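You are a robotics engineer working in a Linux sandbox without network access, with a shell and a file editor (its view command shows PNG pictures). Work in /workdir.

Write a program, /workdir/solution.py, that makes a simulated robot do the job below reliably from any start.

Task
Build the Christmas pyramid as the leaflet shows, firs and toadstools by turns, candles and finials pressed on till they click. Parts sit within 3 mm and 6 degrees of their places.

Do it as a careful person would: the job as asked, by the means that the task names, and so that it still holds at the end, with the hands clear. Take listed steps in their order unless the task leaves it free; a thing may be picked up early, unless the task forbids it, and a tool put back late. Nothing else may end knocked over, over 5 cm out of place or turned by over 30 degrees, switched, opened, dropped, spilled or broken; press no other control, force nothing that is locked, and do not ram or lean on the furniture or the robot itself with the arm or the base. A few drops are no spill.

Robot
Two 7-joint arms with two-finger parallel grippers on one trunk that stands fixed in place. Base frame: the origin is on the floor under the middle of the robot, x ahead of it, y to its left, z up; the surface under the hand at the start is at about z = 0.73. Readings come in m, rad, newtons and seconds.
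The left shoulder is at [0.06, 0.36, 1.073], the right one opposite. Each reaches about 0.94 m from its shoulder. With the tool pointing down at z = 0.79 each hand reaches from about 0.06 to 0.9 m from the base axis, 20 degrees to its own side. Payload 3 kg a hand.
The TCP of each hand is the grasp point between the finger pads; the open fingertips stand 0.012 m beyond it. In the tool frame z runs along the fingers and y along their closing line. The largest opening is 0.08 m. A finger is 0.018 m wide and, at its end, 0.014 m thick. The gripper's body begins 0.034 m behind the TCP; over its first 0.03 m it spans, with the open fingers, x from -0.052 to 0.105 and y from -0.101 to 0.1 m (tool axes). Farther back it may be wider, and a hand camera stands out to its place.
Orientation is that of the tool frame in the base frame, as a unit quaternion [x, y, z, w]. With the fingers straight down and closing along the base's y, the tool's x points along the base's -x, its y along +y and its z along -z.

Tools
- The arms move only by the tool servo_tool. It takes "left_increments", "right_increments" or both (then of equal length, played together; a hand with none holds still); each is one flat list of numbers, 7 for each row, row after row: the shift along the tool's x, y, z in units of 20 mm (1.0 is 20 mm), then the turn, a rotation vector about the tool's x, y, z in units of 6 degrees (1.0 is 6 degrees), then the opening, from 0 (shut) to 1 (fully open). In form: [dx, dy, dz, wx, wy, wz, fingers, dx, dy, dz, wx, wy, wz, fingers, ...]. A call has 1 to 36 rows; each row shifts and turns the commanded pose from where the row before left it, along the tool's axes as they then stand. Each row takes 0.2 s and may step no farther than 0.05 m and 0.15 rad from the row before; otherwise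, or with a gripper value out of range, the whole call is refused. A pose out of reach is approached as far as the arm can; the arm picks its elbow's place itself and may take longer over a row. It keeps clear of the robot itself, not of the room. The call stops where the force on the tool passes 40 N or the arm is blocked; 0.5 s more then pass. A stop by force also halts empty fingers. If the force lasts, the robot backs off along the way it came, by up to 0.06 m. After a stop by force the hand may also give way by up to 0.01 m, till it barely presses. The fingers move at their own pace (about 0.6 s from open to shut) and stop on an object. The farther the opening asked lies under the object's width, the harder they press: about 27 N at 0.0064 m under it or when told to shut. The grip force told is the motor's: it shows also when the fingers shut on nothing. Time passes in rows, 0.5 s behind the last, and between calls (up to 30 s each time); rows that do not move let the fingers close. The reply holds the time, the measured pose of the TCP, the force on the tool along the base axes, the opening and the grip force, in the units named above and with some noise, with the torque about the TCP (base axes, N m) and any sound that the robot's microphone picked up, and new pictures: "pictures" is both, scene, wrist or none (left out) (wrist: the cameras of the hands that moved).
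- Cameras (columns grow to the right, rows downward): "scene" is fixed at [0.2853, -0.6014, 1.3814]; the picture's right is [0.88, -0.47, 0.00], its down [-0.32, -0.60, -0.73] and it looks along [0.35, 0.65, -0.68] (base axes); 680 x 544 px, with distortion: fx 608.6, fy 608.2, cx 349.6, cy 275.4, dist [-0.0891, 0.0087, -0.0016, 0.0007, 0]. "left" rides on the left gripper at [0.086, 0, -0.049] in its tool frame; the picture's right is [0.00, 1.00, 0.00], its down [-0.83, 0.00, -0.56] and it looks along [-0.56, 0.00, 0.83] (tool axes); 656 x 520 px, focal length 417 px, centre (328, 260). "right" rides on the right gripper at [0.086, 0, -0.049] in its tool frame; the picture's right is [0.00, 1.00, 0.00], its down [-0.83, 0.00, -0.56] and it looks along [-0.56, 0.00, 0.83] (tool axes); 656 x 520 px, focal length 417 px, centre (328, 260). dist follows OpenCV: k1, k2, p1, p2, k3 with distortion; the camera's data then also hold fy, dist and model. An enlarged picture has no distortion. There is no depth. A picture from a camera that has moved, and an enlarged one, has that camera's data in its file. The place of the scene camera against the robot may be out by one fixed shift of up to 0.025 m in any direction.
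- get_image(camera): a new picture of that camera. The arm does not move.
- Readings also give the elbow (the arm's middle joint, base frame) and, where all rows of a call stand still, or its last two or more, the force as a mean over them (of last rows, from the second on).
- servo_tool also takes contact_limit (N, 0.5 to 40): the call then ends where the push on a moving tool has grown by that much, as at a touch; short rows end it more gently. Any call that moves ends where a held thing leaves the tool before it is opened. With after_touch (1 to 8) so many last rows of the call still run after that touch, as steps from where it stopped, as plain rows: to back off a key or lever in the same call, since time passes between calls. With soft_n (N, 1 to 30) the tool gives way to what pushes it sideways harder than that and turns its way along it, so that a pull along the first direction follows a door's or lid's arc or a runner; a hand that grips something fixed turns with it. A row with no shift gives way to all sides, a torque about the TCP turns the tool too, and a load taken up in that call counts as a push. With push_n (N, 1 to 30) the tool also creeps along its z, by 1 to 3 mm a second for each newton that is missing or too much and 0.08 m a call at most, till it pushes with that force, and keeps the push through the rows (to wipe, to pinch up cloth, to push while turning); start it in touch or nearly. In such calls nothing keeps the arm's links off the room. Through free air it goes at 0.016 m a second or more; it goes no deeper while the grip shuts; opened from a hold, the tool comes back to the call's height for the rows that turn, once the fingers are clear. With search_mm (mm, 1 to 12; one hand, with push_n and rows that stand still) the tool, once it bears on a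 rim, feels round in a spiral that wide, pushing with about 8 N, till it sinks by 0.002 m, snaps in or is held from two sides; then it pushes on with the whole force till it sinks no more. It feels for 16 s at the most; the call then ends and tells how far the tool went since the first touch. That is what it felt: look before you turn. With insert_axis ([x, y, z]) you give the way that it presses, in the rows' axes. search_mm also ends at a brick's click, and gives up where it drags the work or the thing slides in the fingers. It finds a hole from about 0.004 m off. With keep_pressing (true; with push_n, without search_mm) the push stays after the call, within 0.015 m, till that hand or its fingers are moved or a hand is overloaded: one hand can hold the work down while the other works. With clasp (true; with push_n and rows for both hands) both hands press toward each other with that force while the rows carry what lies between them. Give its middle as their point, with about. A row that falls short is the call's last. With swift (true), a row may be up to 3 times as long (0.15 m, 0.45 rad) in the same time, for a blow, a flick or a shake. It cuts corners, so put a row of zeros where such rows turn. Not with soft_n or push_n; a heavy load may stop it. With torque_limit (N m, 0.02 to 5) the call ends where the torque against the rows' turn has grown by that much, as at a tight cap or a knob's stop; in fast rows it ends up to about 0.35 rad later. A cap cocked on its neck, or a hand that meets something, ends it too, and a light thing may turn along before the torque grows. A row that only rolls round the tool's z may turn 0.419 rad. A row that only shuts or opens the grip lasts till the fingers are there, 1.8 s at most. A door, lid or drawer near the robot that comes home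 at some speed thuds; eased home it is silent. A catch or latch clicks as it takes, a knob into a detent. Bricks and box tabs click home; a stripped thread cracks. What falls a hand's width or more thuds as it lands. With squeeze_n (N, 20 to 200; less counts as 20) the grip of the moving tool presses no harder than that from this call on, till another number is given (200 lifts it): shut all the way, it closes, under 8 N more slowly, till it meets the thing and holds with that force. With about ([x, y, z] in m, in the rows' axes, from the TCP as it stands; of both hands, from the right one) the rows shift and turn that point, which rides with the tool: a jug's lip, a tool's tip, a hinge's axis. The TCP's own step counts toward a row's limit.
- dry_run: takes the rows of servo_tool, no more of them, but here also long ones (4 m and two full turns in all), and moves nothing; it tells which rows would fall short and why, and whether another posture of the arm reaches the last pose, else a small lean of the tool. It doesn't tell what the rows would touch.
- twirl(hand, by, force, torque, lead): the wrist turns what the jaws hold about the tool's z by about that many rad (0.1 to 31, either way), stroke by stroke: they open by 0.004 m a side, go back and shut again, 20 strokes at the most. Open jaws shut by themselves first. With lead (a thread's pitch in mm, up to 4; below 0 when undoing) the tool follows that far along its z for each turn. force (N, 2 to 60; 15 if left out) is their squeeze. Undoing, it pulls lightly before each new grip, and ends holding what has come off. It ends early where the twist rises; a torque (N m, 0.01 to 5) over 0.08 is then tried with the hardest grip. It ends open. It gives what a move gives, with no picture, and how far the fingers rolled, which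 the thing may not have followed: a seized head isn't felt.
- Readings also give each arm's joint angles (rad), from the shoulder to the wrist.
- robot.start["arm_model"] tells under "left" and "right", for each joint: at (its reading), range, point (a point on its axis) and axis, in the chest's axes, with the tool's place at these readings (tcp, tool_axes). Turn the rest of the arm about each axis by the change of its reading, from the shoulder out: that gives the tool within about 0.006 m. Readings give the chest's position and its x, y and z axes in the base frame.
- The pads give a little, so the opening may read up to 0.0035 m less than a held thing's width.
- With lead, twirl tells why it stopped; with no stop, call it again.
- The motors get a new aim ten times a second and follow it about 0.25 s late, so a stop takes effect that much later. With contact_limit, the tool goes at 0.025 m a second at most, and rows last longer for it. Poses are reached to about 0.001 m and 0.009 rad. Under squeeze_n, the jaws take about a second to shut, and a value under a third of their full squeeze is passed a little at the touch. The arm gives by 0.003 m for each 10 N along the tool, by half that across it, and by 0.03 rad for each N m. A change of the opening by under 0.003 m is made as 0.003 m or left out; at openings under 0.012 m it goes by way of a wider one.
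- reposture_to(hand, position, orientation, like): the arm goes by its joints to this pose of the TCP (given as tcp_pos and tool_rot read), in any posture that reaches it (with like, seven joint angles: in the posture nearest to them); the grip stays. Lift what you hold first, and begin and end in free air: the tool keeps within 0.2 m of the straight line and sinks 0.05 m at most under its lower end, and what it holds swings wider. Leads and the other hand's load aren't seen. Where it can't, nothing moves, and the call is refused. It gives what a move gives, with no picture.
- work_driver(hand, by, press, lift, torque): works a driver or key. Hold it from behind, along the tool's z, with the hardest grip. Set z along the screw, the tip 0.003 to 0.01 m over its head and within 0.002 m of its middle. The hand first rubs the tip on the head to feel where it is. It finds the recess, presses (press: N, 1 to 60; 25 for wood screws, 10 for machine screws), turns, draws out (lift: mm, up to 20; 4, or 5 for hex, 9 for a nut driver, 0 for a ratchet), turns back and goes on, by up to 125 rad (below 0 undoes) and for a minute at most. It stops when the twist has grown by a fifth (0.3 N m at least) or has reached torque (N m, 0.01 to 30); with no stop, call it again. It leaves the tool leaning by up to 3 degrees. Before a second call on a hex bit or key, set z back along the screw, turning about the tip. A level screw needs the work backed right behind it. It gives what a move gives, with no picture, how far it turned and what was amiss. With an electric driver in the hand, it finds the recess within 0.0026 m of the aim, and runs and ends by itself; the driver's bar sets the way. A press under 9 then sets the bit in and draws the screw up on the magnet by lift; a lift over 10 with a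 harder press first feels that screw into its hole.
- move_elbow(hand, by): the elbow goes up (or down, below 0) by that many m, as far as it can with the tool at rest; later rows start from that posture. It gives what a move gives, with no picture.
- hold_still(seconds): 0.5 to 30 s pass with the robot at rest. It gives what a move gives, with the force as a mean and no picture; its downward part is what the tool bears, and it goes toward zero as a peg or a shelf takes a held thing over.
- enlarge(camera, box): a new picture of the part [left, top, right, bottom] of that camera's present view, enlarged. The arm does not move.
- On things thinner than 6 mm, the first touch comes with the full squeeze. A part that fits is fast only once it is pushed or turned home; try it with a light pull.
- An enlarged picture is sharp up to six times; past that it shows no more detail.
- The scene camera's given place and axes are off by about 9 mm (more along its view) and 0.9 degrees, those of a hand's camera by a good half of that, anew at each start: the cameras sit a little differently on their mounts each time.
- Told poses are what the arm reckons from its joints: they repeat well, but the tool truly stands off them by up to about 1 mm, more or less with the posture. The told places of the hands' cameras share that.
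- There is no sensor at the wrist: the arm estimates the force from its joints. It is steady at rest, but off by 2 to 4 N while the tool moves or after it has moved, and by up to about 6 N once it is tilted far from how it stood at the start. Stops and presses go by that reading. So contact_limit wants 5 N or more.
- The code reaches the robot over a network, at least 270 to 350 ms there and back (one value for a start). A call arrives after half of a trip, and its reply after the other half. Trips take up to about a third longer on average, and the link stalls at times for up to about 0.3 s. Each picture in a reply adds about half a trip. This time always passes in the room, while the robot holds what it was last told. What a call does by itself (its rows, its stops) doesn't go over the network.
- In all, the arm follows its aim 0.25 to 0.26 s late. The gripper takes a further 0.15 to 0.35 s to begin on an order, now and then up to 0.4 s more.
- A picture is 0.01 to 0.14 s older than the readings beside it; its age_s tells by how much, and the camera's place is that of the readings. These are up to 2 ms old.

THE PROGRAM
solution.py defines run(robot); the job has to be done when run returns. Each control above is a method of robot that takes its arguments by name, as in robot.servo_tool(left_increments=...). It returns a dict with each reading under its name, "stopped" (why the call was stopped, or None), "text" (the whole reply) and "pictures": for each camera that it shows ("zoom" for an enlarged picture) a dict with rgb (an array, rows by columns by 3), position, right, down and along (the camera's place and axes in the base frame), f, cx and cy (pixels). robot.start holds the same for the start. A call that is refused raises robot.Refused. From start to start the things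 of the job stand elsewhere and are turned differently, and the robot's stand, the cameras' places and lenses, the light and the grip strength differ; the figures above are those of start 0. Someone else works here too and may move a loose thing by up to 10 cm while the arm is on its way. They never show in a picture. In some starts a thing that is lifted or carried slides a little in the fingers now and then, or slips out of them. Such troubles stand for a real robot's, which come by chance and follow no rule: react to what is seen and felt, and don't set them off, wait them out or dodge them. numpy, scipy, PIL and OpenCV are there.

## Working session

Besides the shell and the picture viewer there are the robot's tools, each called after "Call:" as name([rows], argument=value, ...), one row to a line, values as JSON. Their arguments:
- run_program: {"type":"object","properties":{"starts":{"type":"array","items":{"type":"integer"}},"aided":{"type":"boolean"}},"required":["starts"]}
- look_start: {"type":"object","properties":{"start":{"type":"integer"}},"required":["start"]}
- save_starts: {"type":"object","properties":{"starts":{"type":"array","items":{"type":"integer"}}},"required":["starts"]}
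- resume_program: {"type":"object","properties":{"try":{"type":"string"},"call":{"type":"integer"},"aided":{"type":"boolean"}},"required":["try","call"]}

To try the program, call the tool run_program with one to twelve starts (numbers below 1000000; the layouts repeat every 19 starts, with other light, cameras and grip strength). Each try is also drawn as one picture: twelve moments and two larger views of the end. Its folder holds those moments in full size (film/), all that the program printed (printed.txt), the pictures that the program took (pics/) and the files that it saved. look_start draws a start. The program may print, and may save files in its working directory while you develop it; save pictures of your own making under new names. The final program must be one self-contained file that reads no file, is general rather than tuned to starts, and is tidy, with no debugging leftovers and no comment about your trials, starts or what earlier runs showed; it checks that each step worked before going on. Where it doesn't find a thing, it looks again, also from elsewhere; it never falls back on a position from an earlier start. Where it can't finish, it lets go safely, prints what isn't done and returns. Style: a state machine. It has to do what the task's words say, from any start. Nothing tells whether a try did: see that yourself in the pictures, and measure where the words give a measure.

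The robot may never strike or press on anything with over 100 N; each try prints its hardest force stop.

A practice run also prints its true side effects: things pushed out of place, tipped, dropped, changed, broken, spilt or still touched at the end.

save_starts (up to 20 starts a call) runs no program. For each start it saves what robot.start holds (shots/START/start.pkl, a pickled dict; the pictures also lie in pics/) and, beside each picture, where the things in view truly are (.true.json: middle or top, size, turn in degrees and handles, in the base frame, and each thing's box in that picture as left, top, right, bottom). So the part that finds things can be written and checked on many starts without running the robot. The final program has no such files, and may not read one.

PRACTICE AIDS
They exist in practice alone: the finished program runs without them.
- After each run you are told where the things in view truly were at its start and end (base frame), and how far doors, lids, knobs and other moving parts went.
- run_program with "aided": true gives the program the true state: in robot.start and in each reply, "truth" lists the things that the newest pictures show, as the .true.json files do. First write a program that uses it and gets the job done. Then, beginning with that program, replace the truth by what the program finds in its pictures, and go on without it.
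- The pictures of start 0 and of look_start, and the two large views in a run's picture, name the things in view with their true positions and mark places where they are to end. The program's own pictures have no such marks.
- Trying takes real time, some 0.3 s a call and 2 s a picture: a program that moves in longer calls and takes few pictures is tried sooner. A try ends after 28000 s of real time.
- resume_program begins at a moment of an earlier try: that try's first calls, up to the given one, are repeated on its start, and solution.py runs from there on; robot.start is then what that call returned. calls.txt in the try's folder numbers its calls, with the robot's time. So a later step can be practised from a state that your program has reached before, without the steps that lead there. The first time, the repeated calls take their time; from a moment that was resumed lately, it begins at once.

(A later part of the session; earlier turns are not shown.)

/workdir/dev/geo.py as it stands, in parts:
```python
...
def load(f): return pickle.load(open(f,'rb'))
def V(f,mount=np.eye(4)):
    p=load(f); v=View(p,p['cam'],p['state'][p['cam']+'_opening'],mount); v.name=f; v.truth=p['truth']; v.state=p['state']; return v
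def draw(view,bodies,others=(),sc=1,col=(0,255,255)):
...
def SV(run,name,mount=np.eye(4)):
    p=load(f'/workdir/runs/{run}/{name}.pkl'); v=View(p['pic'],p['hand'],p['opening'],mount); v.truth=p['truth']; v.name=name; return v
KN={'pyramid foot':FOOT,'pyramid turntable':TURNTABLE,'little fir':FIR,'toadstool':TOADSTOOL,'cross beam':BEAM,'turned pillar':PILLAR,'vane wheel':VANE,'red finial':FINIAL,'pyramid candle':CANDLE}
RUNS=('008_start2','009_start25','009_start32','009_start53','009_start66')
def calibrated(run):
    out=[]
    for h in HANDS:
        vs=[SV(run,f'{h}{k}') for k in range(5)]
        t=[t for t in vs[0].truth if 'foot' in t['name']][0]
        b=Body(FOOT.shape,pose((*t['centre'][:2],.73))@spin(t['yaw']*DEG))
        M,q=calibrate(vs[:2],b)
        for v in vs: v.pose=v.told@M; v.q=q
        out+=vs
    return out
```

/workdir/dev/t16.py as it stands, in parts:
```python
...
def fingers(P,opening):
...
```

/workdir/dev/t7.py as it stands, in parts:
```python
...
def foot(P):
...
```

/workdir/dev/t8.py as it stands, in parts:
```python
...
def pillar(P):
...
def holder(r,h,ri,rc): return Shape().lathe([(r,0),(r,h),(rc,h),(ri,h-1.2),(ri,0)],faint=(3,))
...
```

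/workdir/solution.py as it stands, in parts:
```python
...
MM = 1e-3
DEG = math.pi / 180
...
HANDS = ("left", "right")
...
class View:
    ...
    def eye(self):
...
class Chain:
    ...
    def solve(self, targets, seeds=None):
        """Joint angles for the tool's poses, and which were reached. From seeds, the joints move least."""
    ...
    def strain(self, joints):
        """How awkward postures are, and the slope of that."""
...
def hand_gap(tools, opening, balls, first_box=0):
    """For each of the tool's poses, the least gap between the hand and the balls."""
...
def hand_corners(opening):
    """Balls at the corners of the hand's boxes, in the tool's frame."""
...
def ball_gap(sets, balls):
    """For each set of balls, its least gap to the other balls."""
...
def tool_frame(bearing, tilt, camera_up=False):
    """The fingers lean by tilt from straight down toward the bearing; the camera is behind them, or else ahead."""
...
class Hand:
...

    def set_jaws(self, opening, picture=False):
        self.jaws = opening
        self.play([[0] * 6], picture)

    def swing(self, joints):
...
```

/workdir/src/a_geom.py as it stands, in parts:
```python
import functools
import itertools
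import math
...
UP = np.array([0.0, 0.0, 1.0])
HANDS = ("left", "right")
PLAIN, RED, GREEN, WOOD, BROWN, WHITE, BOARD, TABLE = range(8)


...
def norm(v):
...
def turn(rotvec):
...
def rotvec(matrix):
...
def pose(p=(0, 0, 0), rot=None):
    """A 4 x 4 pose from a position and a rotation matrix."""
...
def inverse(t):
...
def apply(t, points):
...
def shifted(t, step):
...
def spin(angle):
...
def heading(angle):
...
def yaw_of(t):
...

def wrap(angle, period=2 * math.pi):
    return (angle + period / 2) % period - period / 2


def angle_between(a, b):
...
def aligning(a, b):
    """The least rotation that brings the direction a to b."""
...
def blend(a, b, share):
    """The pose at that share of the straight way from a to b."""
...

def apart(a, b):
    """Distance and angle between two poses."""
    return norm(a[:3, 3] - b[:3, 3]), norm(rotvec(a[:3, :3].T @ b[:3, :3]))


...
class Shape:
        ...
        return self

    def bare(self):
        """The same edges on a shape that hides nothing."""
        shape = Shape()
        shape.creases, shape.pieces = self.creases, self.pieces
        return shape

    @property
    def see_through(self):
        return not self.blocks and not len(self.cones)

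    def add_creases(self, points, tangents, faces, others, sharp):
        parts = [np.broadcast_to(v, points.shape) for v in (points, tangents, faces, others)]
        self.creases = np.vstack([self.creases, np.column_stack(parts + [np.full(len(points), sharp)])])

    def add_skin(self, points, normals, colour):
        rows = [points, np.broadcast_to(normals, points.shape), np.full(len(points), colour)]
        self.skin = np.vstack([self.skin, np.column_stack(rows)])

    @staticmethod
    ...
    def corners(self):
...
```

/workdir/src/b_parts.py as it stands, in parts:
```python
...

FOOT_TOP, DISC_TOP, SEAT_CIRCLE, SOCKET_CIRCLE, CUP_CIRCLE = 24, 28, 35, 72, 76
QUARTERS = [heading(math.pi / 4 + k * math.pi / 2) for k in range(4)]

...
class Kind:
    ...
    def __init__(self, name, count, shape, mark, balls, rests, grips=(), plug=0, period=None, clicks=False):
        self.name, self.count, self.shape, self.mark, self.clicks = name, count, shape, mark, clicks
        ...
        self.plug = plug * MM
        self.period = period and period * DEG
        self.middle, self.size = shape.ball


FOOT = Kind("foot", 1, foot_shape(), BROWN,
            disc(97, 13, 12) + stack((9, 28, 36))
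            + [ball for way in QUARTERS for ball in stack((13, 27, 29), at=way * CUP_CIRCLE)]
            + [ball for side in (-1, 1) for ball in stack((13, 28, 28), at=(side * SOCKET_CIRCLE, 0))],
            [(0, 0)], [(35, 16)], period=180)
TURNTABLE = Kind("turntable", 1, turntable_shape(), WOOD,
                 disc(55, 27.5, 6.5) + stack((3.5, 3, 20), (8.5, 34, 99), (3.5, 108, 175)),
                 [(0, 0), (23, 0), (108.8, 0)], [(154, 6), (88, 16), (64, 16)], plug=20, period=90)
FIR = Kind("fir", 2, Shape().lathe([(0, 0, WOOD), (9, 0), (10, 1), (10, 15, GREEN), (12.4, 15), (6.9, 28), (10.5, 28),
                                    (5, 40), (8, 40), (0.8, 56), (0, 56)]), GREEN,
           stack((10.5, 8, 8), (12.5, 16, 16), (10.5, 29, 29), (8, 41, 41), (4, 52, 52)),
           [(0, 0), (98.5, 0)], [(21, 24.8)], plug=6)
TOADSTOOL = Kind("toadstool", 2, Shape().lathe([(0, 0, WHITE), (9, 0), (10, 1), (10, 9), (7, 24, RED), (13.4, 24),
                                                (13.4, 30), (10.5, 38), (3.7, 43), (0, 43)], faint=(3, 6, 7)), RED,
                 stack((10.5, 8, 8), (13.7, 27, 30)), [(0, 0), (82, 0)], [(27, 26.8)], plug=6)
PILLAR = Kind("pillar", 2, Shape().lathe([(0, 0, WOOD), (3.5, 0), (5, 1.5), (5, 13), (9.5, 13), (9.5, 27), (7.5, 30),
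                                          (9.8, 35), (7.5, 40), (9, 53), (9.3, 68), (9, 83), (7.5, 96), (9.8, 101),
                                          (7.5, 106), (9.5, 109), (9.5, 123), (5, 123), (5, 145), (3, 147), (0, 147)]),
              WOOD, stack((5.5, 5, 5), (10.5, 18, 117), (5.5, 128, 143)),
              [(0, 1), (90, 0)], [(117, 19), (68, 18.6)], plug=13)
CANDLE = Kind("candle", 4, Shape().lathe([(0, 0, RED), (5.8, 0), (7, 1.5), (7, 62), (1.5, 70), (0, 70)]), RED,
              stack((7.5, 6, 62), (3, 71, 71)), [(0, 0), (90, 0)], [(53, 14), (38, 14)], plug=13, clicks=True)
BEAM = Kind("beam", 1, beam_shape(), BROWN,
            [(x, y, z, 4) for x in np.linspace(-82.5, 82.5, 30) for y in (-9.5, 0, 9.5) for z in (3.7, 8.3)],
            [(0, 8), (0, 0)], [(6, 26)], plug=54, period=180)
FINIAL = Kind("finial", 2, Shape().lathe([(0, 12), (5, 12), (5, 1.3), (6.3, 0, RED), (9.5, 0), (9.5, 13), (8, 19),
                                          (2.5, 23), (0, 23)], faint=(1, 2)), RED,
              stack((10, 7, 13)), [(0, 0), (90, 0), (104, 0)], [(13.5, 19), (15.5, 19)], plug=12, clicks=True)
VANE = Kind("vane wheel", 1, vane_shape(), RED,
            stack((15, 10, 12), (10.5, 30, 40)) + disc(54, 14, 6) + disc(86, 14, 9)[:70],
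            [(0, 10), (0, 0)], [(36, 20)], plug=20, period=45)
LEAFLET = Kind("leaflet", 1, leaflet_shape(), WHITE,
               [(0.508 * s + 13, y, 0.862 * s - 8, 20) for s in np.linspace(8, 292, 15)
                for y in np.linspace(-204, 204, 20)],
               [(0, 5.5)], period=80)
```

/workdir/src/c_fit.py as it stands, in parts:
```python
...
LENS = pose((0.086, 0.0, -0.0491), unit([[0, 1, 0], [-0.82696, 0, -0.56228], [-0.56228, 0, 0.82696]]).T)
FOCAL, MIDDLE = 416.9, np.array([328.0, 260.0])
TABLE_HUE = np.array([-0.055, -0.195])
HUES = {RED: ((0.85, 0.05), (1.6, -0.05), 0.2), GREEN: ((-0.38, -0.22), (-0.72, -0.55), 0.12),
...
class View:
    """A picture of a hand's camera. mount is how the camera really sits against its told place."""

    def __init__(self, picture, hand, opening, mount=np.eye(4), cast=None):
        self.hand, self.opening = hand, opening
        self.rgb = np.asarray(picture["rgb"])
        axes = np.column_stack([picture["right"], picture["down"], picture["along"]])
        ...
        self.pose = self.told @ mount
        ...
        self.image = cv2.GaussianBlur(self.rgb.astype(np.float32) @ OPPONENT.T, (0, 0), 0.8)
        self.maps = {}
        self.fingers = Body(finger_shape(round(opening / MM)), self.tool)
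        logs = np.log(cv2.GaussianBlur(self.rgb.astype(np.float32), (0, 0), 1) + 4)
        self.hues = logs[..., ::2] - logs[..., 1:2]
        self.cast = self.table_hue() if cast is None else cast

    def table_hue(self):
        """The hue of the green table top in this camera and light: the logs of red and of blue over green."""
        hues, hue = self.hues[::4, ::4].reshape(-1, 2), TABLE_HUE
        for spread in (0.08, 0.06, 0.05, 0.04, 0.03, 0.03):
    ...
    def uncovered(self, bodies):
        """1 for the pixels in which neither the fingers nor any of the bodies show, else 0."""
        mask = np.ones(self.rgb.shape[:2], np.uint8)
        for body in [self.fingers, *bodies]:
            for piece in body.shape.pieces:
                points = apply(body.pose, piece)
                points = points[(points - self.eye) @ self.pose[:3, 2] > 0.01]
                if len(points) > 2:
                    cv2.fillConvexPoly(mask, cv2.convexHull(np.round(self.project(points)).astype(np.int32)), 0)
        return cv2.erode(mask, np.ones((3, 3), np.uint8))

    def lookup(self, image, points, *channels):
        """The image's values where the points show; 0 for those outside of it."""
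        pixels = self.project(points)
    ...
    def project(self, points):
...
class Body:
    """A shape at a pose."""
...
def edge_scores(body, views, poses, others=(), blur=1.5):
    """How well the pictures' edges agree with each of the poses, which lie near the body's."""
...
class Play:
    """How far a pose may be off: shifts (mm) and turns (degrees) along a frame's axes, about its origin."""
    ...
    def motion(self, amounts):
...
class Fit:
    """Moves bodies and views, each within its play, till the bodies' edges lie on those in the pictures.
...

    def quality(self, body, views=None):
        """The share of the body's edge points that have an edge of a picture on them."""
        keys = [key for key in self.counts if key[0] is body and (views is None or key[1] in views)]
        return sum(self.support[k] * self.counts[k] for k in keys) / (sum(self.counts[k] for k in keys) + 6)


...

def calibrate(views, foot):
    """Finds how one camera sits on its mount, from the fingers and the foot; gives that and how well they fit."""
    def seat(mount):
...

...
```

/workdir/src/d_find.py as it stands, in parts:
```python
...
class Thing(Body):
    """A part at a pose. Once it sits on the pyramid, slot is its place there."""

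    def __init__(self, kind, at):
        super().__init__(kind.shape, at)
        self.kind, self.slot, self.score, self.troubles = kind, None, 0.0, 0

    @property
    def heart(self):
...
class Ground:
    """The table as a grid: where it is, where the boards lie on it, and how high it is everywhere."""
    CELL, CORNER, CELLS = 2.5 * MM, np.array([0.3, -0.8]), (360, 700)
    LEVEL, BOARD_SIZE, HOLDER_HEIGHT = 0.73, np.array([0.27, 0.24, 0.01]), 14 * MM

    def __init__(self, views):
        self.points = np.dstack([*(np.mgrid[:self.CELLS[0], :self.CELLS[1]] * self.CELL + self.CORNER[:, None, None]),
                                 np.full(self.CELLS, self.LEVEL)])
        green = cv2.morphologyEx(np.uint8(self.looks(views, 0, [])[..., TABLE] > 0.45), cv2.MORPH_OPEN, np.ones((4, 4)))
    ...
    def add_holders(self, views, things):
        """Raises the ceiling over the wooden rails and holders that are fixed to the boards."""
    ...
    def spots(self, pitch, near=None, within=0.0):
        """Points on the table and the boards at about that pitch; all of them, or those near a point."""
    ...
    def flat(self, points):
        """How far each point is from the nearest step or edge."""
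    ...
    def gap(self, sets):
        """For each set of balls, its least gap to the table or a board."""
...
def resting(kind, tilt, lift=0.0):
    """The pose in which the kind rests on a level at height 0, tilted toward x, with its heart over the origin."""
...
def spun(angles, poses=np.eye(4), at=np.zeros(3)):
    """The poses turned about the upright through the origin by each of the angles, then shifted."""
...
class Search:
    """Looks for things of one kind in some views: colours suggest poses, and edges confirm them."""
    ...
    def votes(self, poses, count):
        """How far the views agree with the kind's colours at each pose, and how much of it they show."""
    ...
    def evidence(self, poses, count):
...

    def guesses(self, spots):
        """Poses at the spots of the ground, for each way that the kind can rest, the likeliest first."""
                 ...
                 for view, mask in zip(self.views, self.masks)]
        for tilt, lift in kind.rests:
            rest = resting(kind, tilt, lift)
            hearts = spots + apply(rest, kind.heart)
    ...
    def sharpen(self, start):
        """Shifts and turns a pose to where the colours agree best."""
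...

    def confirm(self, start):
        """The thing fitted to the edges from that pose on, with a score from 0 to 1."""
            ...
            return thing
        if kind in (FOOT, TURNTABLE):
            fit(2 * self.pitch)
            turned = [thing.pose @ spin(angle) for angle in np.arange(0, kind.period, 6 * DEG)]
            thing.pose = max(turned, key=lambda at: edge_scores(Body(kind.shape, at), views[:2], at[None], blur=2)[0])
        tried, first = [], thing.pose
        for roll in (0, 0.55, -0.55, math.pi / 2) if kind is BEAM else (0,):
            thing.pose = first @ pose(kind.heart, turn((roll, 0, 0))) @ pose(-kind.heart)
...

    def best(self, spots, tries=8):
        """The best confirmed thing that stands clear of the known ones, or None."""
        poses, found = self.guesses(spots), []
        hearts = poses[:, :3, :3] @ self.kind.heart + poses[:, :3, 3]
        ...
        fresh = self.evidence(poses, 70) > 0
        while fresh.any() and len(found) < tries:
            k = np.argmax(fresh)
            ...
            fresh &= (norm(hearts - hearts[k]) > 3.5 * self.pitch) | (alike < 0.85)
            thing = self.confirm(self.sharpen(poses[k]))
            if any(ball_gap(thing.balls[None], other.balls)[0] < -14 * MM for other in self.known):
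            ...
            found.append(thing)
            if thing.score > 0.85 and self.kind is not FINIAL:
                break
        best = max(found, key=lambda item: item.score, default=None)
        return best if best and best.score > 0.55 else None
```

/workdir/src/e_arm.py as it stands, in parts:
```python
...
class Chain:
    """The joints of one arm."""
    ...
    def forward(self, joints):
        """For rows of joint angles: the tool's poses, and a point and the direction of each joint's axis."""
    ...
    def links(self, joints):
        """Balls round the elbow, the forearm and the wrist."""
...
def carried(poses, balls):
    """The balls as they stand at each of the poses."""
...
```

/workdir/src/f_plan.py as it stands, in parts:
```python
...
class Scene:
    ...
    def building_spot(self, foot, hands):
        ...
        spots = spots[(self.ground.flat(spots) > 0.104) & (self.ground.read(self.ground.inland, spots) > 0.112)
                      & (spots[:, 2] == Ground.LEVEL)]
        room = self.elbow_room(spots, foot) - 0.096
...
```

```bash
cd /workdir && cat > src/g_hand.py <<'E'


# ------------------------------------------------------------------ driving a hand

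class Trouble(Exception):
    """A step did not work out; the message says what was seen or felt."""


class Hand:
    """One arm with its gripper and camera. load is the thing that it holds, and grasp its pose in the tool."""

    def __init__(self, robot, name):
        self.robot, self.name = robot, name
        self.side = 1 if name == "left" else -1
        self.chain = Chain(robot.start, name)
        self.mount, self.cast, self.calibrated = np.eye(4), None, False
        self.load, self.grasp, self.clicked = None, None, False
        self.read(robot.start)
        self.jaws = self.opening

    def read(self, reply, aim=None):
        """Takes in a reply. The commanded pose stays the aim for as long as the tool stands close to it."""
        key = self.name + "_"
        self.tool = pose(reply[key + "tcp_pos"], Rotation.from_quat(reply[key + "tool_rot"]).as_matrix())
        self.joints, self.opening = np.array(reply[key + "joint angles"]), reply[key + "opening"]
        self.force, self.stopped = np.array(reply[key + "force"]), reply.get("stopped")
        self.clicked |= "click" in reply["text"].lower()
        self.see(reply)
        self.aim = self.tool
        if aim is not None and not self.stopped:
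            distance, angle = apart(self.tool, aim)
            self.aim = blend(self.tool, aim, 1 / max(1, distance / (1.5 * MM), angle / (0.7 * DEG)))

    def see(self, reply):
        picture = (reply.get("pictures") or {}).get(self.name)
        self.view = picture and View(picture, self.opening, self.mount, self.cast)
        if self.view:
            self.tool = self.view.tool

    def look(self):
        """A picture from where the hand stands."""
        if not self.view:
            self.see(self.robot.get_image(camera=self.name))
        return self.view

    def glide(self, *legs, picture=False, **options):
        """Moves the tool along straight legs, each given as its end and the length of its rows."""
        poses = [self.aim]
        for end, pace in legs:
            distance, angle = apart(poses[-1], end)
            count = max(1, math.ceil(max(distance / pace, angle / min(0.12, pace * 10)) - 0.01))
            poses += [blend(poses[-1], end, (k + 1) / count) for k in range(count)]
        steps = [inverse(a) @ b for a, b in zip(poses, poses[1:])]
        rows = [[*(step[:3, 3] / 0.02), *(rotvec(step[:3, :3]) / (6 * DEG)), min(1.0, self.jaws / 0.08)] for step in steps]
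        for first in range(0, len(rows), 36):
            last = min(first + 36, len(rows))
            options[self.name + "_increments"] = np.ravel(rows[first:last]).tolist()
            options["pictures"] = "wrist" if picture and last == len(rows) else "none"
            self.read(self.robot.servo_tool(**options), poses[last])
            if self.stopped:
                break

    def set_jaws(self, opening):
        if abs(opening - self.jaws) > 0.5 * MM:
            self.jaws = opening
            self.glide((self.aim, MM))

    def swing(self, joints):
        """Moves straight from posture to posture."""
        tool = self.chain.forward(joints)[0][0]
        self.read(self.robot.reposture_to(hand=self.name, position=tool[:3, 3].tolist(), like=joints.tolist(),
                                          orientation=Rotation.from_matrix(tool[:3, :3]).as_quat().tolist()), tool)

    def balls(self):
        """Balls round the arm and the hand, for the other arm to keep clear of."""
        hand = np.array([(0, y, -0.07, 0.07) for y in (-0.07, 0, 0.07)] + [(0, 0, 0, 0.07), (0.08, 0, -0.06, 0.04)])
        return np.vstack([self.chain.links(self.joints)[0], carried(self.tool, hand)])
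E
python3 - <<'E'
import pickle,numpy as np
d=pickle.load(open('/workdir/shots/3/start.pkl','rb')); print(d['text']); print(d['pictures']['left'].keys())
exec(open('/workdir/dev/geo.py').read())
for s in range(0,19,3):
    d=pickle.load(open(f'/workdir/shots/{s}/start.pkl','rb'))
    for h in HANDS:
        v=View(d['pictures'][h],h,.08); t=pose(d[h+'_tcp_pos'],Rotation.from_quat(d[h+'_tool_rot']).as_matrix()); print(s,h,(inverse(t)@v.tool)[:3,3]*1e3,rotvec((inverse(t)@v.tool)[:3,:3])/DEG)
E
tail -32 runs/008_start2/printed.txt | cut -c1-200
```

```text
t: 0.0
left_tcp_pos: [0.5359, 0.2944, 1.0477]
left_tool_rot: [0.0, 1.0, 0.0, 0.0]
left_force: [0.1, 0.1, 0.0]
left_ft_torque: [0.0, 0.01, 0.0]
left_opening: 0.08
left_grasp_force: 0.0
left_joint angles: [0.056, -0.175, 0.079, 2.332, 0.016, 0.984, 0.124]
left_elbow: [0.086, 0.3521, 1.3981]
right_tcp_pos: [0.6173, -0.1671, 1.0063]
right_tool_rot: [0.0, 1.0, 0.0, 0.0]
right_force: [-0.1, 0.1, 0.1]
right_ft_torque: [-0.02, 0.06, 0.02]
right_opening: 0.08
right_grasp_force: 0.0
right_joint angles: [0.269, 0.19, 0.068, 1.997, -0.016, 0.955, 0.344]
right_elbow: [0.1939, -0.3169, 1.368]
chest position: [-0.0001, 0.0001, 1.073]
chest axes: [[1.0, -0.0002, 0.0], [0.0002, 1.0, 0.0], [0.0, 0.0, 1.0]]
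dict_keys(['position', 'right', 'down', 'along', 'f', 'cx', 'cy', 'age_s', 'rgb'])
0 left [ 0.176 -1.027 -0.242] [-0.048 -0.028  0.046]
0 right [-0.938  0.236  0.234] [-0.088 -0.044  0.026]
3 left [ 0.707 -0.592  0.113] [-0.054  0.008  0.092]
3 right [-0.574 -0.2   -0.154] [-0.074  0.03   0.109]
6 left [0.403 0.719 0.106] [-0.028  0.005  0.119]
6 right [ 0.764 -0.38   0.213] [-0.003  0.075  0.006]
9 left [-1.136  0.024  0.213] [-0.029  0.075  0.001]
9 right [0.247 0.647 0.182] [-0.017  0.054  0.045]
12 left [-1.35  -0.362 -0.183] [-0.011  0.058  0.001]
12 right [0.151 0.713 0.512] [-0.03   0.056  0.075]
15 left [ 0.488 -0.877 -0.245] [0.066 0.104 0.032]
15 right [-0.302 -0.368  0.097] [-0.001  0.112  0.047]
18 left [ 0.452  0.707 -0.107] [-0.026 -0.054  0.009]
18 right [ 0.414 -0.569  0.427] [-0.052  0.018 -0.039]
(0, 0, 0) [-0.01 -0.01  0.1 ] [-0.01  0.   -0.01] 1.2
(0, 0, 0) [-0. -0. -0.] [-0.  0. -0.] 1.3
(-10, 10, 0) [-10.62  10.28  -0.51] [-0.03  0.02  0.01] 1.9
(0, 0, 0) [ 0.09 -0.22  0.1 ] [ 0.01 -0.   -0.03] 1.2
t: 43.6
left_tcp_pos: [0.6716, 0.3408, 1.0225]
left_tool_rot: [0.258, 0.962, 0.022, -0.083]
left_force: [0.4, 1.0, 1.2]
left_mean force: [0.46, 0.96, 1.23]
left_ft_torque: [0.14, -0.05, -0.05]
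left_opening: 0.0799
left_grasp_force: 0.0
left_joint angles: [0.003, 0.323, 0.058, 1.733, -0.101, 1.241, -0.424]
left_elbow: [0.2391, 0.355, 1.346]
right_tcp_pos: [0.3999, -0.4701, 1.1]
right_tool_rot: [0.0, 1.0, 0.0, 0.0]
right_force: [-1.3, -0.7, 1.4]
right_mean force: [-1.33, -0.65, 1.42]
right_ft_torque: [0.14, -0.11, 0.16]
right_opening: 0.0799
right_grasp_force: 0.0
right_joint angles: [-0.185, -0.627, -0.112, 2.585, -0.072, 1.18, -0.248]
right_elbow: [-0.058, -0.347, 1.377]
left joints allow a turn about the tool's z of: [3.316, -2.618]
chest position: [0.0001, 0.0002, 1.0729]
chest axes: [[1.0, 0.0, 0.0], [0.0, 1.0, 0.0], [0.0, 0.0, 1.0]]
right 0 0 dq 1.20 t 48.4 qerr 0.022 err [ 0.2 -0.2  0.2] later [-0.1  1.2 -0.1]
right 1 2 dq 1.22 t 2.9 qerr 0.005 err [ 0.1  0.7 -0.7] later [-0.1 -0.1  0.1]
right 2 0 dq 0.53 t 2.8 qerr 0.033 err [ 0.2  2.1 -0.8] later [ 0.4 -1.2  1. ]
right 3 0 dq 0.82 t 2.3 qerr 0.009 err [ 0.   0.6 -0.2] later [0. 0. 0.]
right 4 0 dq 0.47 t 2.0 qerr 0.006 err [ 0.2  1.3 -0.3] later [ 0.  -0.  -0.1]
t 72.6
```

```bash
cd /workdir && python3 - <<'E'
p='src/g_hand.py'; s=open(p).read()
a=s.index('    def __init__(self, robot, name)'); b=s.index('    def glide')
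s=s[:a]+'''    def __init__(self, robot, name):
        self.robot, self.name = robot, name
        self.side = 1 if name == "left" else -1
        self.chain = Chain(robot.start, name)
        self.mount, self.cast, self.offset = np.eye(4), None, np.zeros(3)
        self.load, self.grasp, self.clicked = None, None, False
        self.read(robot.start)
        self.jaws = self.opening

    def read(self, reply, aim=None):
        """Takes in a reply. Poses are kept as the camera's data have them, which differ from the TCP's by offset."""
        key = self.name + "_"
        told = pose(reply[key + "tcp_pos"], Rotation.from_quat(reply[key + "tool_rot"]).as_matrix())
        self.joints, self.opening = np.array(reply[key + "joint angles"]), reply[key + "opening"]
        self.force, self.stopped = np.array(reply[key + "force"]), reply.get("stopped")
        self.clicked |= "click" in reply["text"].lower()
        picture = (reply.get("pictures") or {}).get(self.name)
        self.view = picture and View(picture, self.opening, self.mount, self.cast)
        lag = np.eye(4) if aim is None or self.stopped else inverse(shifted(told, self.offset)) @ aim
        if self.view:
            self.offset = self.view.tool[:3, 3] - told[:3, 3]
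        self.tool = shifted(told, self.offset)
        distance, angle = apart(np.eye(4), lag)
        self.aim = blend(self.tool, self.tool @ lag, 1 / max(1, distance / (2 * MM), angle / (0.7 * DEG)))

    def look(self):
        """A picture with the hand at rest."""
        if not self.view:
            self.glide((self.aim, MM), picture=True)
        return self.view

    def glance(self):
        """A quick picture."""
        return View(self.robot.get_image(camera=self.name)["pictures"][self.name], self.opening, self.mount, self.cast)

'''+s[b:]
s=s.replace('''    def set_jaws(self, opening):
        if abs(opening - self.jaws) > 0.5 * MM:
            self.jaws = opening
            self.glide((self.aim, MM))
''','''    def set_jaws(self, opening, picture=False):
        self.jaws = opening
        self.glide((self.aim, MM), picture=picture)
''')
s=s.replace('''        self.read(self.robot.reposture_to(hand=self.name, position=tool[:3, 3].tolist(), like=joints.tolist(),
                                          orientation=Rotation.from_matrix(tool[:3, :3]).as_quat().tolist()), tool)
''','''        reply = self.robot.reposture_to(hand=self.name, position=tool[:3, 3].tolist(), like=joints.tolist(),
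                                        orientation=Rotation.from_matrix(tool[:3, :3]).as_quat().tolist())
        self.read(reply, shifted(tool, self.offset))
''')
open(p,'w').write(s)

p='src/c_fit.py'; s=open(p).read()
s=s.replace('''    def __init__(self, picture, hand, opening, mount=np.eye(4), cast=None):
        self.hand, self.opening = hand, opening
''','''    def __init__(self, picture, opening, mount=np.eye(4), cast=None):
''')
s=s.replace('''FOCAL, MIDDLE = 416.9, np.array([328.0, 260.0])
''','')
s=s.replace('''        logs = np.log(cv2.GaussianBlur(self.rgb.astype(np.float32), (0, 0), 1) + 4)
        self.hues = logs[..., ::2] - logs[..., 1:2]
        self.cast = self.table_hue() if cast is None else cast

    def table_hue(self):
        """The hue of the green table top in this camera and light: the logs of red and of blue over green."""
''','''        logs = np.log(cv2.GaussianBlur(self.rgb.astype(np.float32), (0, 0), 1) + 4)
        self.hues = logs[..., ::2] - logs[..., 1:2]
        self.cast = self.table_hue() if cast is None else cast

    def table_hue(self):
        """The hue of the green table top in this camera and light: the logs of red and of blue over green."""
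''')
a=s.index('def calibrate(')
s=s[:a]+'''def seat(views, mount):
    for view in views:
        view.pose = view.told @ mount
    return mount


def seat_by_fingers(views):
    """Finds roughly how one camera sits on its mount, from the fingers in its views."""
    pairs = [(Body(view.fingers.shape.bare(), view.tool), view) for view in views]
    steps = np.mgrid[-12:13:1.5, -12:13:1.5, -22:23:2.5].reshape(3, -1).T * MM
    seat(views, np.eye(4))
    scores = sum(edge_scores(pad, [view], shifted(np.tile(pad.pose, (len(steps), 1, 1)), -steps @ view.told[:3, :3].T),
                             blur=3) for pad, view in pairs)
    seat(views, pose(steps[np.argmax(scores)]))
    sliding = Play(np.eye(4), 5, 0)
    Fit(pairs, [(views, sliding)], local=sliding, reach=1.5 * MM)
    return inverse(views[0].told) @ views[0].pose


def seat_by_foot(views, foot):
    """Finds exactly how the camera sits, from the fingers and the foot; gives that and how well they fit."""
    pads = {view: Body(view.fingers.shape.bare(), view.tool) for view in views}
    rough, grasp_point, results = inverse(views[0].told) @ views[0].pose, inverse(LENS)[:3, 3], []
    for lean in [np.zeros(3)] + [0.9 * DEG * heading(k * math.pi / 3) for k in range(6)]:
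        first = seat(views, pose(grasp_point, turn(lean)) @ pose(-grasp_point) @ rough)
        for view, pad in pads.items():
            pad.pose = view.tool
        trial, seating = Body(foot.shape, levelled(foot.pose)), Play(np.eye(4), 4, 0.6)
        plays = [(views, seating), ([trial], Play(trial.pose, (6, 6, 1), (0.05, 0.05, 4)))]
        plays += [([view, pad], Play(view.tool, 0.5, 0.06)) for view, pad in pads.items()]
        fit = Fit([(body, view) for view in views for body in (pads[view], trial)], plays, local=seating, reach=6 * MM)
        quality = min(fit.quality(trial), np.mean([fit.quality(pad) for pad in pads.values()]) + 0.25)
        results.append((quality, first @ seating.motion(fit.amounts[0]), trial.pose))
        if quality > 0.82:
            break
    quality, mount, foot.pose = max(results, key=lambda result: result[0])
    return seat(views, mount), quality
'''
open(p,'w').write(s)

p='src/a_geom.py'; s=open(p).read()
s=s.replace('''HANDS = ("left", "right")
''','''HANDS = ("left", "right")
TABLE_TOP = 0.73
''')
s=s.replace('''def wrap(angle''','''def levelled(t, height=TABLE_TOP):
    """The pose set upright at that height."""
    return pose((t[0, 3], t[1, 3], height)) @ spin(yaw_of(t))


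def wrap(angle''')
open(p,'w').write(s)
for p in('src/d_find.py','src/f_plan.py'):
    s=open(p).read()
    s=s.replace("LEVEL, BOARD_SIZE, HOLDER_HEIGHT = 0.73, ","BOARD_SIZE, HOLDER_HEIGHT = ").replace("self.LEVEL","TABLE_TOP").replace("Ground.LEVEL","TABLE_TOP")
    open(p,'w').write(s)
p='dev/geo.py'; s=open(p).read()
s=s.replace("View(p,p['cam'],","View(p,").replace("View(p['pic'],p['hand'],","View(p['pic'],").replace("M,q=calibrate(vs[:2],b)","seat_by_fingers(vs[:2]); M,q=seat_by_foot(vs[:2],b)")
open(p,'w').write(s)
E
cat > dev/t23.py <<'E'
exec(open('/workdir/dev/geo.py').read())
for _f in('e_arm','d_find','g_hand'): exec(open(f'/workdir/src/{_f}.py').read())
import json,time
for s in range(int(sys.argv[1]),19,2):
    d=load(f'/workdir/shots/{s}/start.pkl'); vs=[View(d['pictures'][h],.08) for h in HANDS]
    t0=time.time()
    for v in vs: seat_by_fingers([v])
    G=Ground(vs); t1=time.time()
    f=[t for t in load(f'/workdir/dev/lay{s}.pkl')['truth'] if 'foot' in t['name']][0]
    S=Search(FOOT,vs,[]); P=S.guesses(G.spots(S.pitch)); e=S.evidence(P[:1],70); r=S.confirm(S.sharpen(P[0]))
    print(s,'%.1f %.1f'%(t1-t0,time.time()-t1),e,P[0][:3,3]-(*f['centre'][:2],.73),'%.2f'%r.score,r.pose[:3,3]-(*f['centre'][:2],.73),G.boards.sum())
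E
export OMP_NUM_THREADS=1 OPENBLAS_NUM_THREADS=1; (python3 dev/t23.py 0 > /tmp/l0 2>&1 & python3 dev/t23.py 1 > /tmp/l1 2>&1; wait); cat /tmp/l0 /tmp/l1 | sort -n
```

```text
0 0.6 0.9 [0.204] [-0.005  0.031  0.   ] 0.28 [ 0.002  0.008 -0.005] 20736
1 0.6 0.9 [0.208] [-0.012  0.004  0.   ] 0.68 [ 0.004  0.001 -0.006] 20736
2 0.6 0.7 [0.186] [-0.02   0.005  0.   ] 0.22 [-0.016  0.01   0.   ] 20736
3 0.6 0.7 [0.205] [-0.001  0.022  0.   ] 0.23 [-0.001  0.01  -0.003] 20737
4 0.5 0.5 [0.169] [-0.005  0.024  0.   ] 0.22 [-0.002  0.015 -0.003] 20736
5 0.6 0.7 [0.235] [-0.02  -0.006  0.   ] 0.35 [-0.001 -0.007 -0.008] 20736
6 0.5 0.4 [0.147] [-0.001  0.025  0.   ] 0.69 [ 0.    -0.001  0.001] 20736
7 0.5 0.5 [0.172] [0.005 0.029 0.   ] 0.36 [ 0.003  0.004 -0.003] 20744
8 0.5 0.7 [0.216] [-0.01  -0.011  0.   ] 0.64 [-0.007  0.001  0.009] 20736
9 0.6 0.9 [0.211] [0.003 0.027 0.   ] 0.23 [ 0.005  0.013 -0.004] 20736
10 0.5 0.8 [0.208] [-0.017 -0.004  0.   ] 0.58 [ 0.001 -0.003 -0.005] 20736
11 0.5 0.7 [0.203] [0.008 0.036 0.   ] 0.21 [0.003 0.026 0.001] 20736
12 0.6 0.8 [0.196] [ 0.005 -0.014  0.   ] 0.55 [ 0.003  0.001 -0.001] 20736
13 0.5 0.8 [0.219] [-0.009  0.023  0.   ] 0.18 [-0.014  0.014  0.005] 20736
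14 0.6 0.7 [0.231] [0.002 0.012 0.   ] 0.72 [ 0.002 -0.001  0.007] 20733
15 0.5 0.7 [0.18] [-0.003  0.015  0.   ] 0.50 [0.003 0.003 0.001] 20734
16 0.5 0.7 [0.216] [-0.009  0.006  0.   ] 0.55 [0.003 0.003 0.   ] 20735
17 0.5 0.7 [0.198] [0.006 0.036 0.   ] 0.24 [0.    0.02  0.005] 20733
18 0.5 0.5 [0.145] [0.007 0.021 0.   ] 0.70 [-0.001  0.002  0.   ] 20736
```

```bash
cd /workdir && python3 - <<'E'
p='src/d_find.py'; s=open(p).read()
s=s.replace('''    """A part at a pose. Once it sits on the pyramid, slot is its place there."""

    def __init__(self, kind, at):
        super().__init__(kind.shape, at)
        self.kind, self.slot, self.score, self.troubles = kind, None, 0.0, 0
''','''    """A part at a pose. Once it is built in, slot is its place on the pyramid."""

    def __init__(self, kind, at):
        super().__init__(kind.shape, at)
        self.kind, self.slot, self.score = kind, None, 0.0
        self.failures = collections.Counter()
''')
s=s.replace('''        if kind in (FOOT, TURNTABLE):
            fit(2 * self.pitch)
''','''        if kind in (FOOT, TURNTABLE) and rough:
            steps = np.mgrid[-8:9, -8:9, :1].reshape(3, -1).T * kind.size / 35
            poses = shifted(np.tile(start, (len(steps), 1, 1)), steps)
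            thing.pose = poses[np.argmax(edge_scores(thing, views, poses, self.known, blur=2.5))]
            fit(self.pitch)
''')
s=s.replace('''    def confirm(self, start):''','''    def confirm(self, start, rough=False):''')
s=s.replace("for roll in (0, 0.55, -0.55, math.pi / 2) if kind is BEAM else (0,):","for roll in (0, 0.55, -0.55, math.pi / 2) if kind is BEAM and rough else (0,):")
s=s.replace("thing = self.confirm(self.sharpen(poses[k]))","thing = self.confirm(self.sharpen(poses[k]), rough=True)")
s=s.replace('''            if thing.score > 0.85 and self.kind is not FINIAL:
                break''','''            if thing.score > 0.9 - 0.04 * len(found) and (self.kind is not FINIAL or len(found) > 3):
                break''')
s=s.replace('''    def guesses(self, spots):''','''    def guesses(self, spots, rests):''').replace("for tilt, lift in kind.rests:\n            rest = resting","for tilt, lift in rests:\n            rest = resting")
s=s.replace('''    def best(self, spots, tries=8):''','''    def best(self, spots, rests, tries=8):''').replace("self.guesses(spots), []","self.guesses(spots, rests), []")
s+='''

def refit(thing, view, others, poses, play):
    """Fits a thing that is most likely at its pose, but may be at one of the other poses; gives the quality."""
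    scores = edge_scores(thing, [view], poses, others, blur=2)
    ends = poses[:, :3, :3] @ (thing.shape.corners[[0, -1]]).T + poses[:, :3, 3:]
    starts, tried = [thing.pose], []
    for _ in range(2):
        best = np.argmax(scores)
        starts.append(poses[best])
        scores[np.abs(ends - ends[best]).max((1, 2)) < 4 * MM] = -1
    for bonus, thing.pose in zip((0.04, 0, 0), starts):
        quality = Fit([(thing, view)], [([thing], play)], others, 2.5 * MM).quality(thing)
        tried.append((quality + bonus, quality, thing.pose))
    _, quality, thing.pose = max(tried, key=lambda item: item[0])
    return quality


class Slot:
    """A place for a part: a point, in mm, of the part that holds it."""

    def __init__(self, holder, point, number=0):
        self.holder, self.point, self.number = holder, np.multiply(point, MM), number

    @property
    def pose(self):
        return pose(apply(self.holder.pose, self.point)) @ spin(yaw_of(self.holder.pose))


class Scene:
    """What stands on the table. built lists the parts of the pyramid so far, the foot first."""

    KINDS = FOOT, LEAFLET, TURNTABLE, VANE, BEAM, PILLAR, TOADSTOOL, CANDLE, FIR, FINIAL

    def __init__(self, ground):
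        self.ground, self.things, self.built = ground, [], []

    def loose(self, kind):
        return [thing for thing in self.things if thing.kind is kind and thing not in self.built]

    def placed(self, *kinds):
        return [thing for thing in self.built if thing.kind in kinds]

    def others(self, thing):
        return [other for other in self.things if other is not thing]

    def balls(self, without=None):
        return np.vstack([np.zeros((0, 4))] + [thing.balls for thing in self.others(without)])

    def riders(self, thing):
        """A built part with all that it carries."""
        return [thing] + [rider for other in self.built[1:] if other.slot.holder is thing for rider in self.riders(other)]

    def move(self, thing, motion):
        for rider in self.riders(thing):
            rider.pose = motion @ rider.pose

    def twist(self, angle):
        turntable = self.placed(TURNTABLE)[0]
        self.move(turntable, turntable.pose @ spin(angle) @ inverse(turntable.pose))

    def forget(self, thing):
        lost = self.riders(thing)
        self.things, self.built = ([other for other in group if other not in lost] for group in (self.things, self.built))

    def missing(self):
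        return [kind for kind in self.KINDS if sum(thing.kind is kind for thing in self.things) < kind.count]

    def slots(self, kind):
        """The free places for that kind. Firs and toadstools take the turntable's seats by turns."""
        foot, sides = self.built[0], (np.array([-1, 0, 0]), np.array([1, 0, 0]))
        if kind in (FIR, TOADSTOOL):
            places = [(self.placed(TURNTABLE)[0], way * SEAT_CIRCLE + UP * DISC_TOP) for way in QUARTERS]
        elif kind is FINIAL:
            places = [(pillar, UP * (SHOULDER + BEAM_HEIGHT)) for pillar in self.placed(PILLAR)]
        elif kind is VANE:
            places = [(self.placed(TURNTABLE)[0], UP * VANE_SEAT)]
        else:
            places = [(foot, point) for point in {
                TURNTABLE: [UP * FOOT_TOP], BEAM: [UP * (SOCKET_FLOOR + SHOULDER)],
                PILLAR: [side * SOCKET_CIRCLE + UP * SOCKET_FLOOR for side in sides],
                CANDLE: [way * CUP_CIRCLE + UP * CUP_FLOOR for way in QUARTERS]}[kind]]
        slots = [Slot(holder, point, number) for number, (holder, point) in enumerate(places)]
        for thing in self.placed(FIR, TOADSTOOL) if kind in (FIR, TOADSTOOL) else ():
            slots = [slot for slot in slots if (slot.number - thing.slot.number) % 2 == (thing.kind is not kind)]
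        return [slot for slot in slots
                if all(norm(slot.pose[:3, 3] - thing.pose[:3, 3]) > 0.02 for thing in self.placed(kind))]

    def beam_target(self, over_rod):
        """Where the beam has to be, seen from above, to go over the rod's tip or over the tenons."""
        low, high = (apply(pillar.pose, UP * PILLAR_TOP * MM) for pillar in self.placed(PILLAR))
        middle = apply(self.placed(TURNTABLE)[0].pose, UP * ROD_TOP * MM) if over_rod else (low + high) / 2
        height = (low + high)[2] / 2 - (PILLAR_TOP - SHOULDER) * MM
        return pose((*middle[:2], height)) @ spin(math.atan2(high[1] - low[1], high[0] - low[0]))

    def straighten(self):
        """Sets the built parts to their exact places on the foot."""
        self.move(self.built[0], levelled(self.built[0].pose) @ inverse(self.built[0].pose))
        for thing in self.built[1:]:
            thing.pose = pose(thing.slot.pose[:3, 3]) @ spin(yaw_of(thing.pose))

    def sight(self, view):
        """Fits the pyramid to the view; tells whether it stands about where it was thought to."""
        foot, turntables = self.built[0], self.placed(TURNTABLE)
        for reach in (4 * MM, 9 * MM):
            self.straighten()
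            plays = [(self.riders(pillar), Play(pillar.pose, (0.2, 0.2, 0), (0.4, 0.4, 0))) for pillar in self.placed(PILLAR)]
            plays += [(self.riders(turntable), Play(turntable.pose, 0, (0.7, 0.7, 5))) for turntable in turntables]
            plays += [(self.built, Play(foot.pose, (4, 4, 1), (0.15, 0.15, 3)))]
            fit = Fit([(thing, view) for thing in self.built], plays, self.things, reach)
            quality = fit.quality(*self.built)
            if turntables and len(self.built) < 6 and fit.counts[turntables[0], view] > 50:
                angles = np.arange(-44, 45, 4) * DEG
                scores = [edge_scores(Body(TURNTABLE.shape, at), [view], at[None], self.others(turntables[0]), 1)[0]
                          for at in turntables[0].pose @ spun(angles)]
                if max(scores) > scores[len(angles) // 2] + 0.02:
                    self.twist(angles[np.argmax(scores)])
                    continue
            if quality > 0.6:
                break
        return quality > 0.45

    def settle(self, thing):
        """Puts a thing that stands nearly as it can rest exactly so."""
        floor = self.ground.read(self.ground.points[..., 2], thing.pose[:3, 3])
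        for tilt, lift in thing.kind.rests:
            if not tilt and thing.pose[2, 2] > math.cos(3 * DEG) and abs(thing.pose[2, 3] - floor - lift) < 3 * MM:
                middle = apply(thing.pose, thing.kind.middle)
                thing.pose = pose((*middle[:2], floor + lift)) @ spin(yaw_of(thing.pose))

    def spots(self, pitch):
        """Points on which things may lie: on the ground, on the foot and on the turntable."""
        spots = [self.ground.spots(pitch)]
        for thing in self.placed(FOOT, TURNTABLE):
            radius, top = (0.092, FOOT_TOP) if thing.kind is FOOT else (0.054, DISC_TOP)
            spots.append(self.ground.spots(pitch, thing.pose[:3, 3], radius))
            spots[-1][:, 2] = thing.pose[2, 3] + top * MM
        return np.vstack(spots)

    def take_stock(self, views, leaning=False):
        """Brings the things up to date with the views: drops those that are gone and looks for those missing."""
        for thing in list(self.things):
            search = Search(thing.kind, views, self.others(thing))
            if thing in self.things and thing.kind is not LEAFLET and search.votes(thing.pose[None], 100)[1][0] > 0.9:
                found = search.confirm(thing.pose)
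                if found.score < 0.4 or thing in self.built[1:] and norm(found.heart - thing.heart) > 6 * MM:
                    self.forget(thing)
                elif thing not in self.built[1:]:
                    self.move(thing, found.pose @ inverse(thing.pose))
                    self.settle(thing)
        for kind in self.KINDS:
            while kind in self.missing():
                search = Search(kind, views, self.things)
                leans = [(tilt * DEG, 0) for tilt in (20, 40, 60, 75, 120, 180) if leaning and kind.plug]
                found = search.best(self.spots(search.pitch), kind.rests + leans)
                if not found:
                    break
                self.settle(found)
                self.things.append(found)
'''
open(p,'w').write(s)

p='src/c_fit.py'; s=open(p).read()
s=s.replace('''    def quality(self, body, views=None):
        """The share of the body's edge points that have an edge of a picture on them."""
        keys = [key for key in self.counts if key[0] is body and (views is None or key[1] in views)]''','''    def quality(self, *bodies):
        """The share of the bodies' edge points that have an edge of a picture on them."""
        keys = [key for key in self.counts if key[0] in bodies]''')
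s=s.replace('''        self.maps = {}
''','''        self.maps, self.shadows = {}, {}
''')
s=s.replace('''        mask = np.ones(self.rgb.shape[:2], np.uint8)
        for body in [self.fingers, *bodies]:
            for piece in body.shape.pieces:
                points = apply(body.pose, piece)
                points = points[(points - self.eye) @ self.pose[:3, 2] > 0.01]
                if len(points) > 2:
                    cv2.fillConvexPoly(mask, cv2.convexHull(np.round(self.project(points)).astype(np.int32)), 0)
        return''','''        mask = np.ones(self.rgb.shape[:2], np.uint8)
        for body in [self.fingers, *bodies]:
            key = body.shape, body.pose.tobytes(), self.pose.tobytes()
            if key not in self.shadows:
                pieces = [apply(body.pose, piece) for piece in body.shape.pieces]
                pieces = [points[(points - self.eye) @ self.pose[:3, 2] > 0.01] for points in pieces]
                self.shadows[key] = [cv2.convexHull(np.round(self.project(points)).astype(np.int32))
                                     for points in pieces if len(points) > 2]
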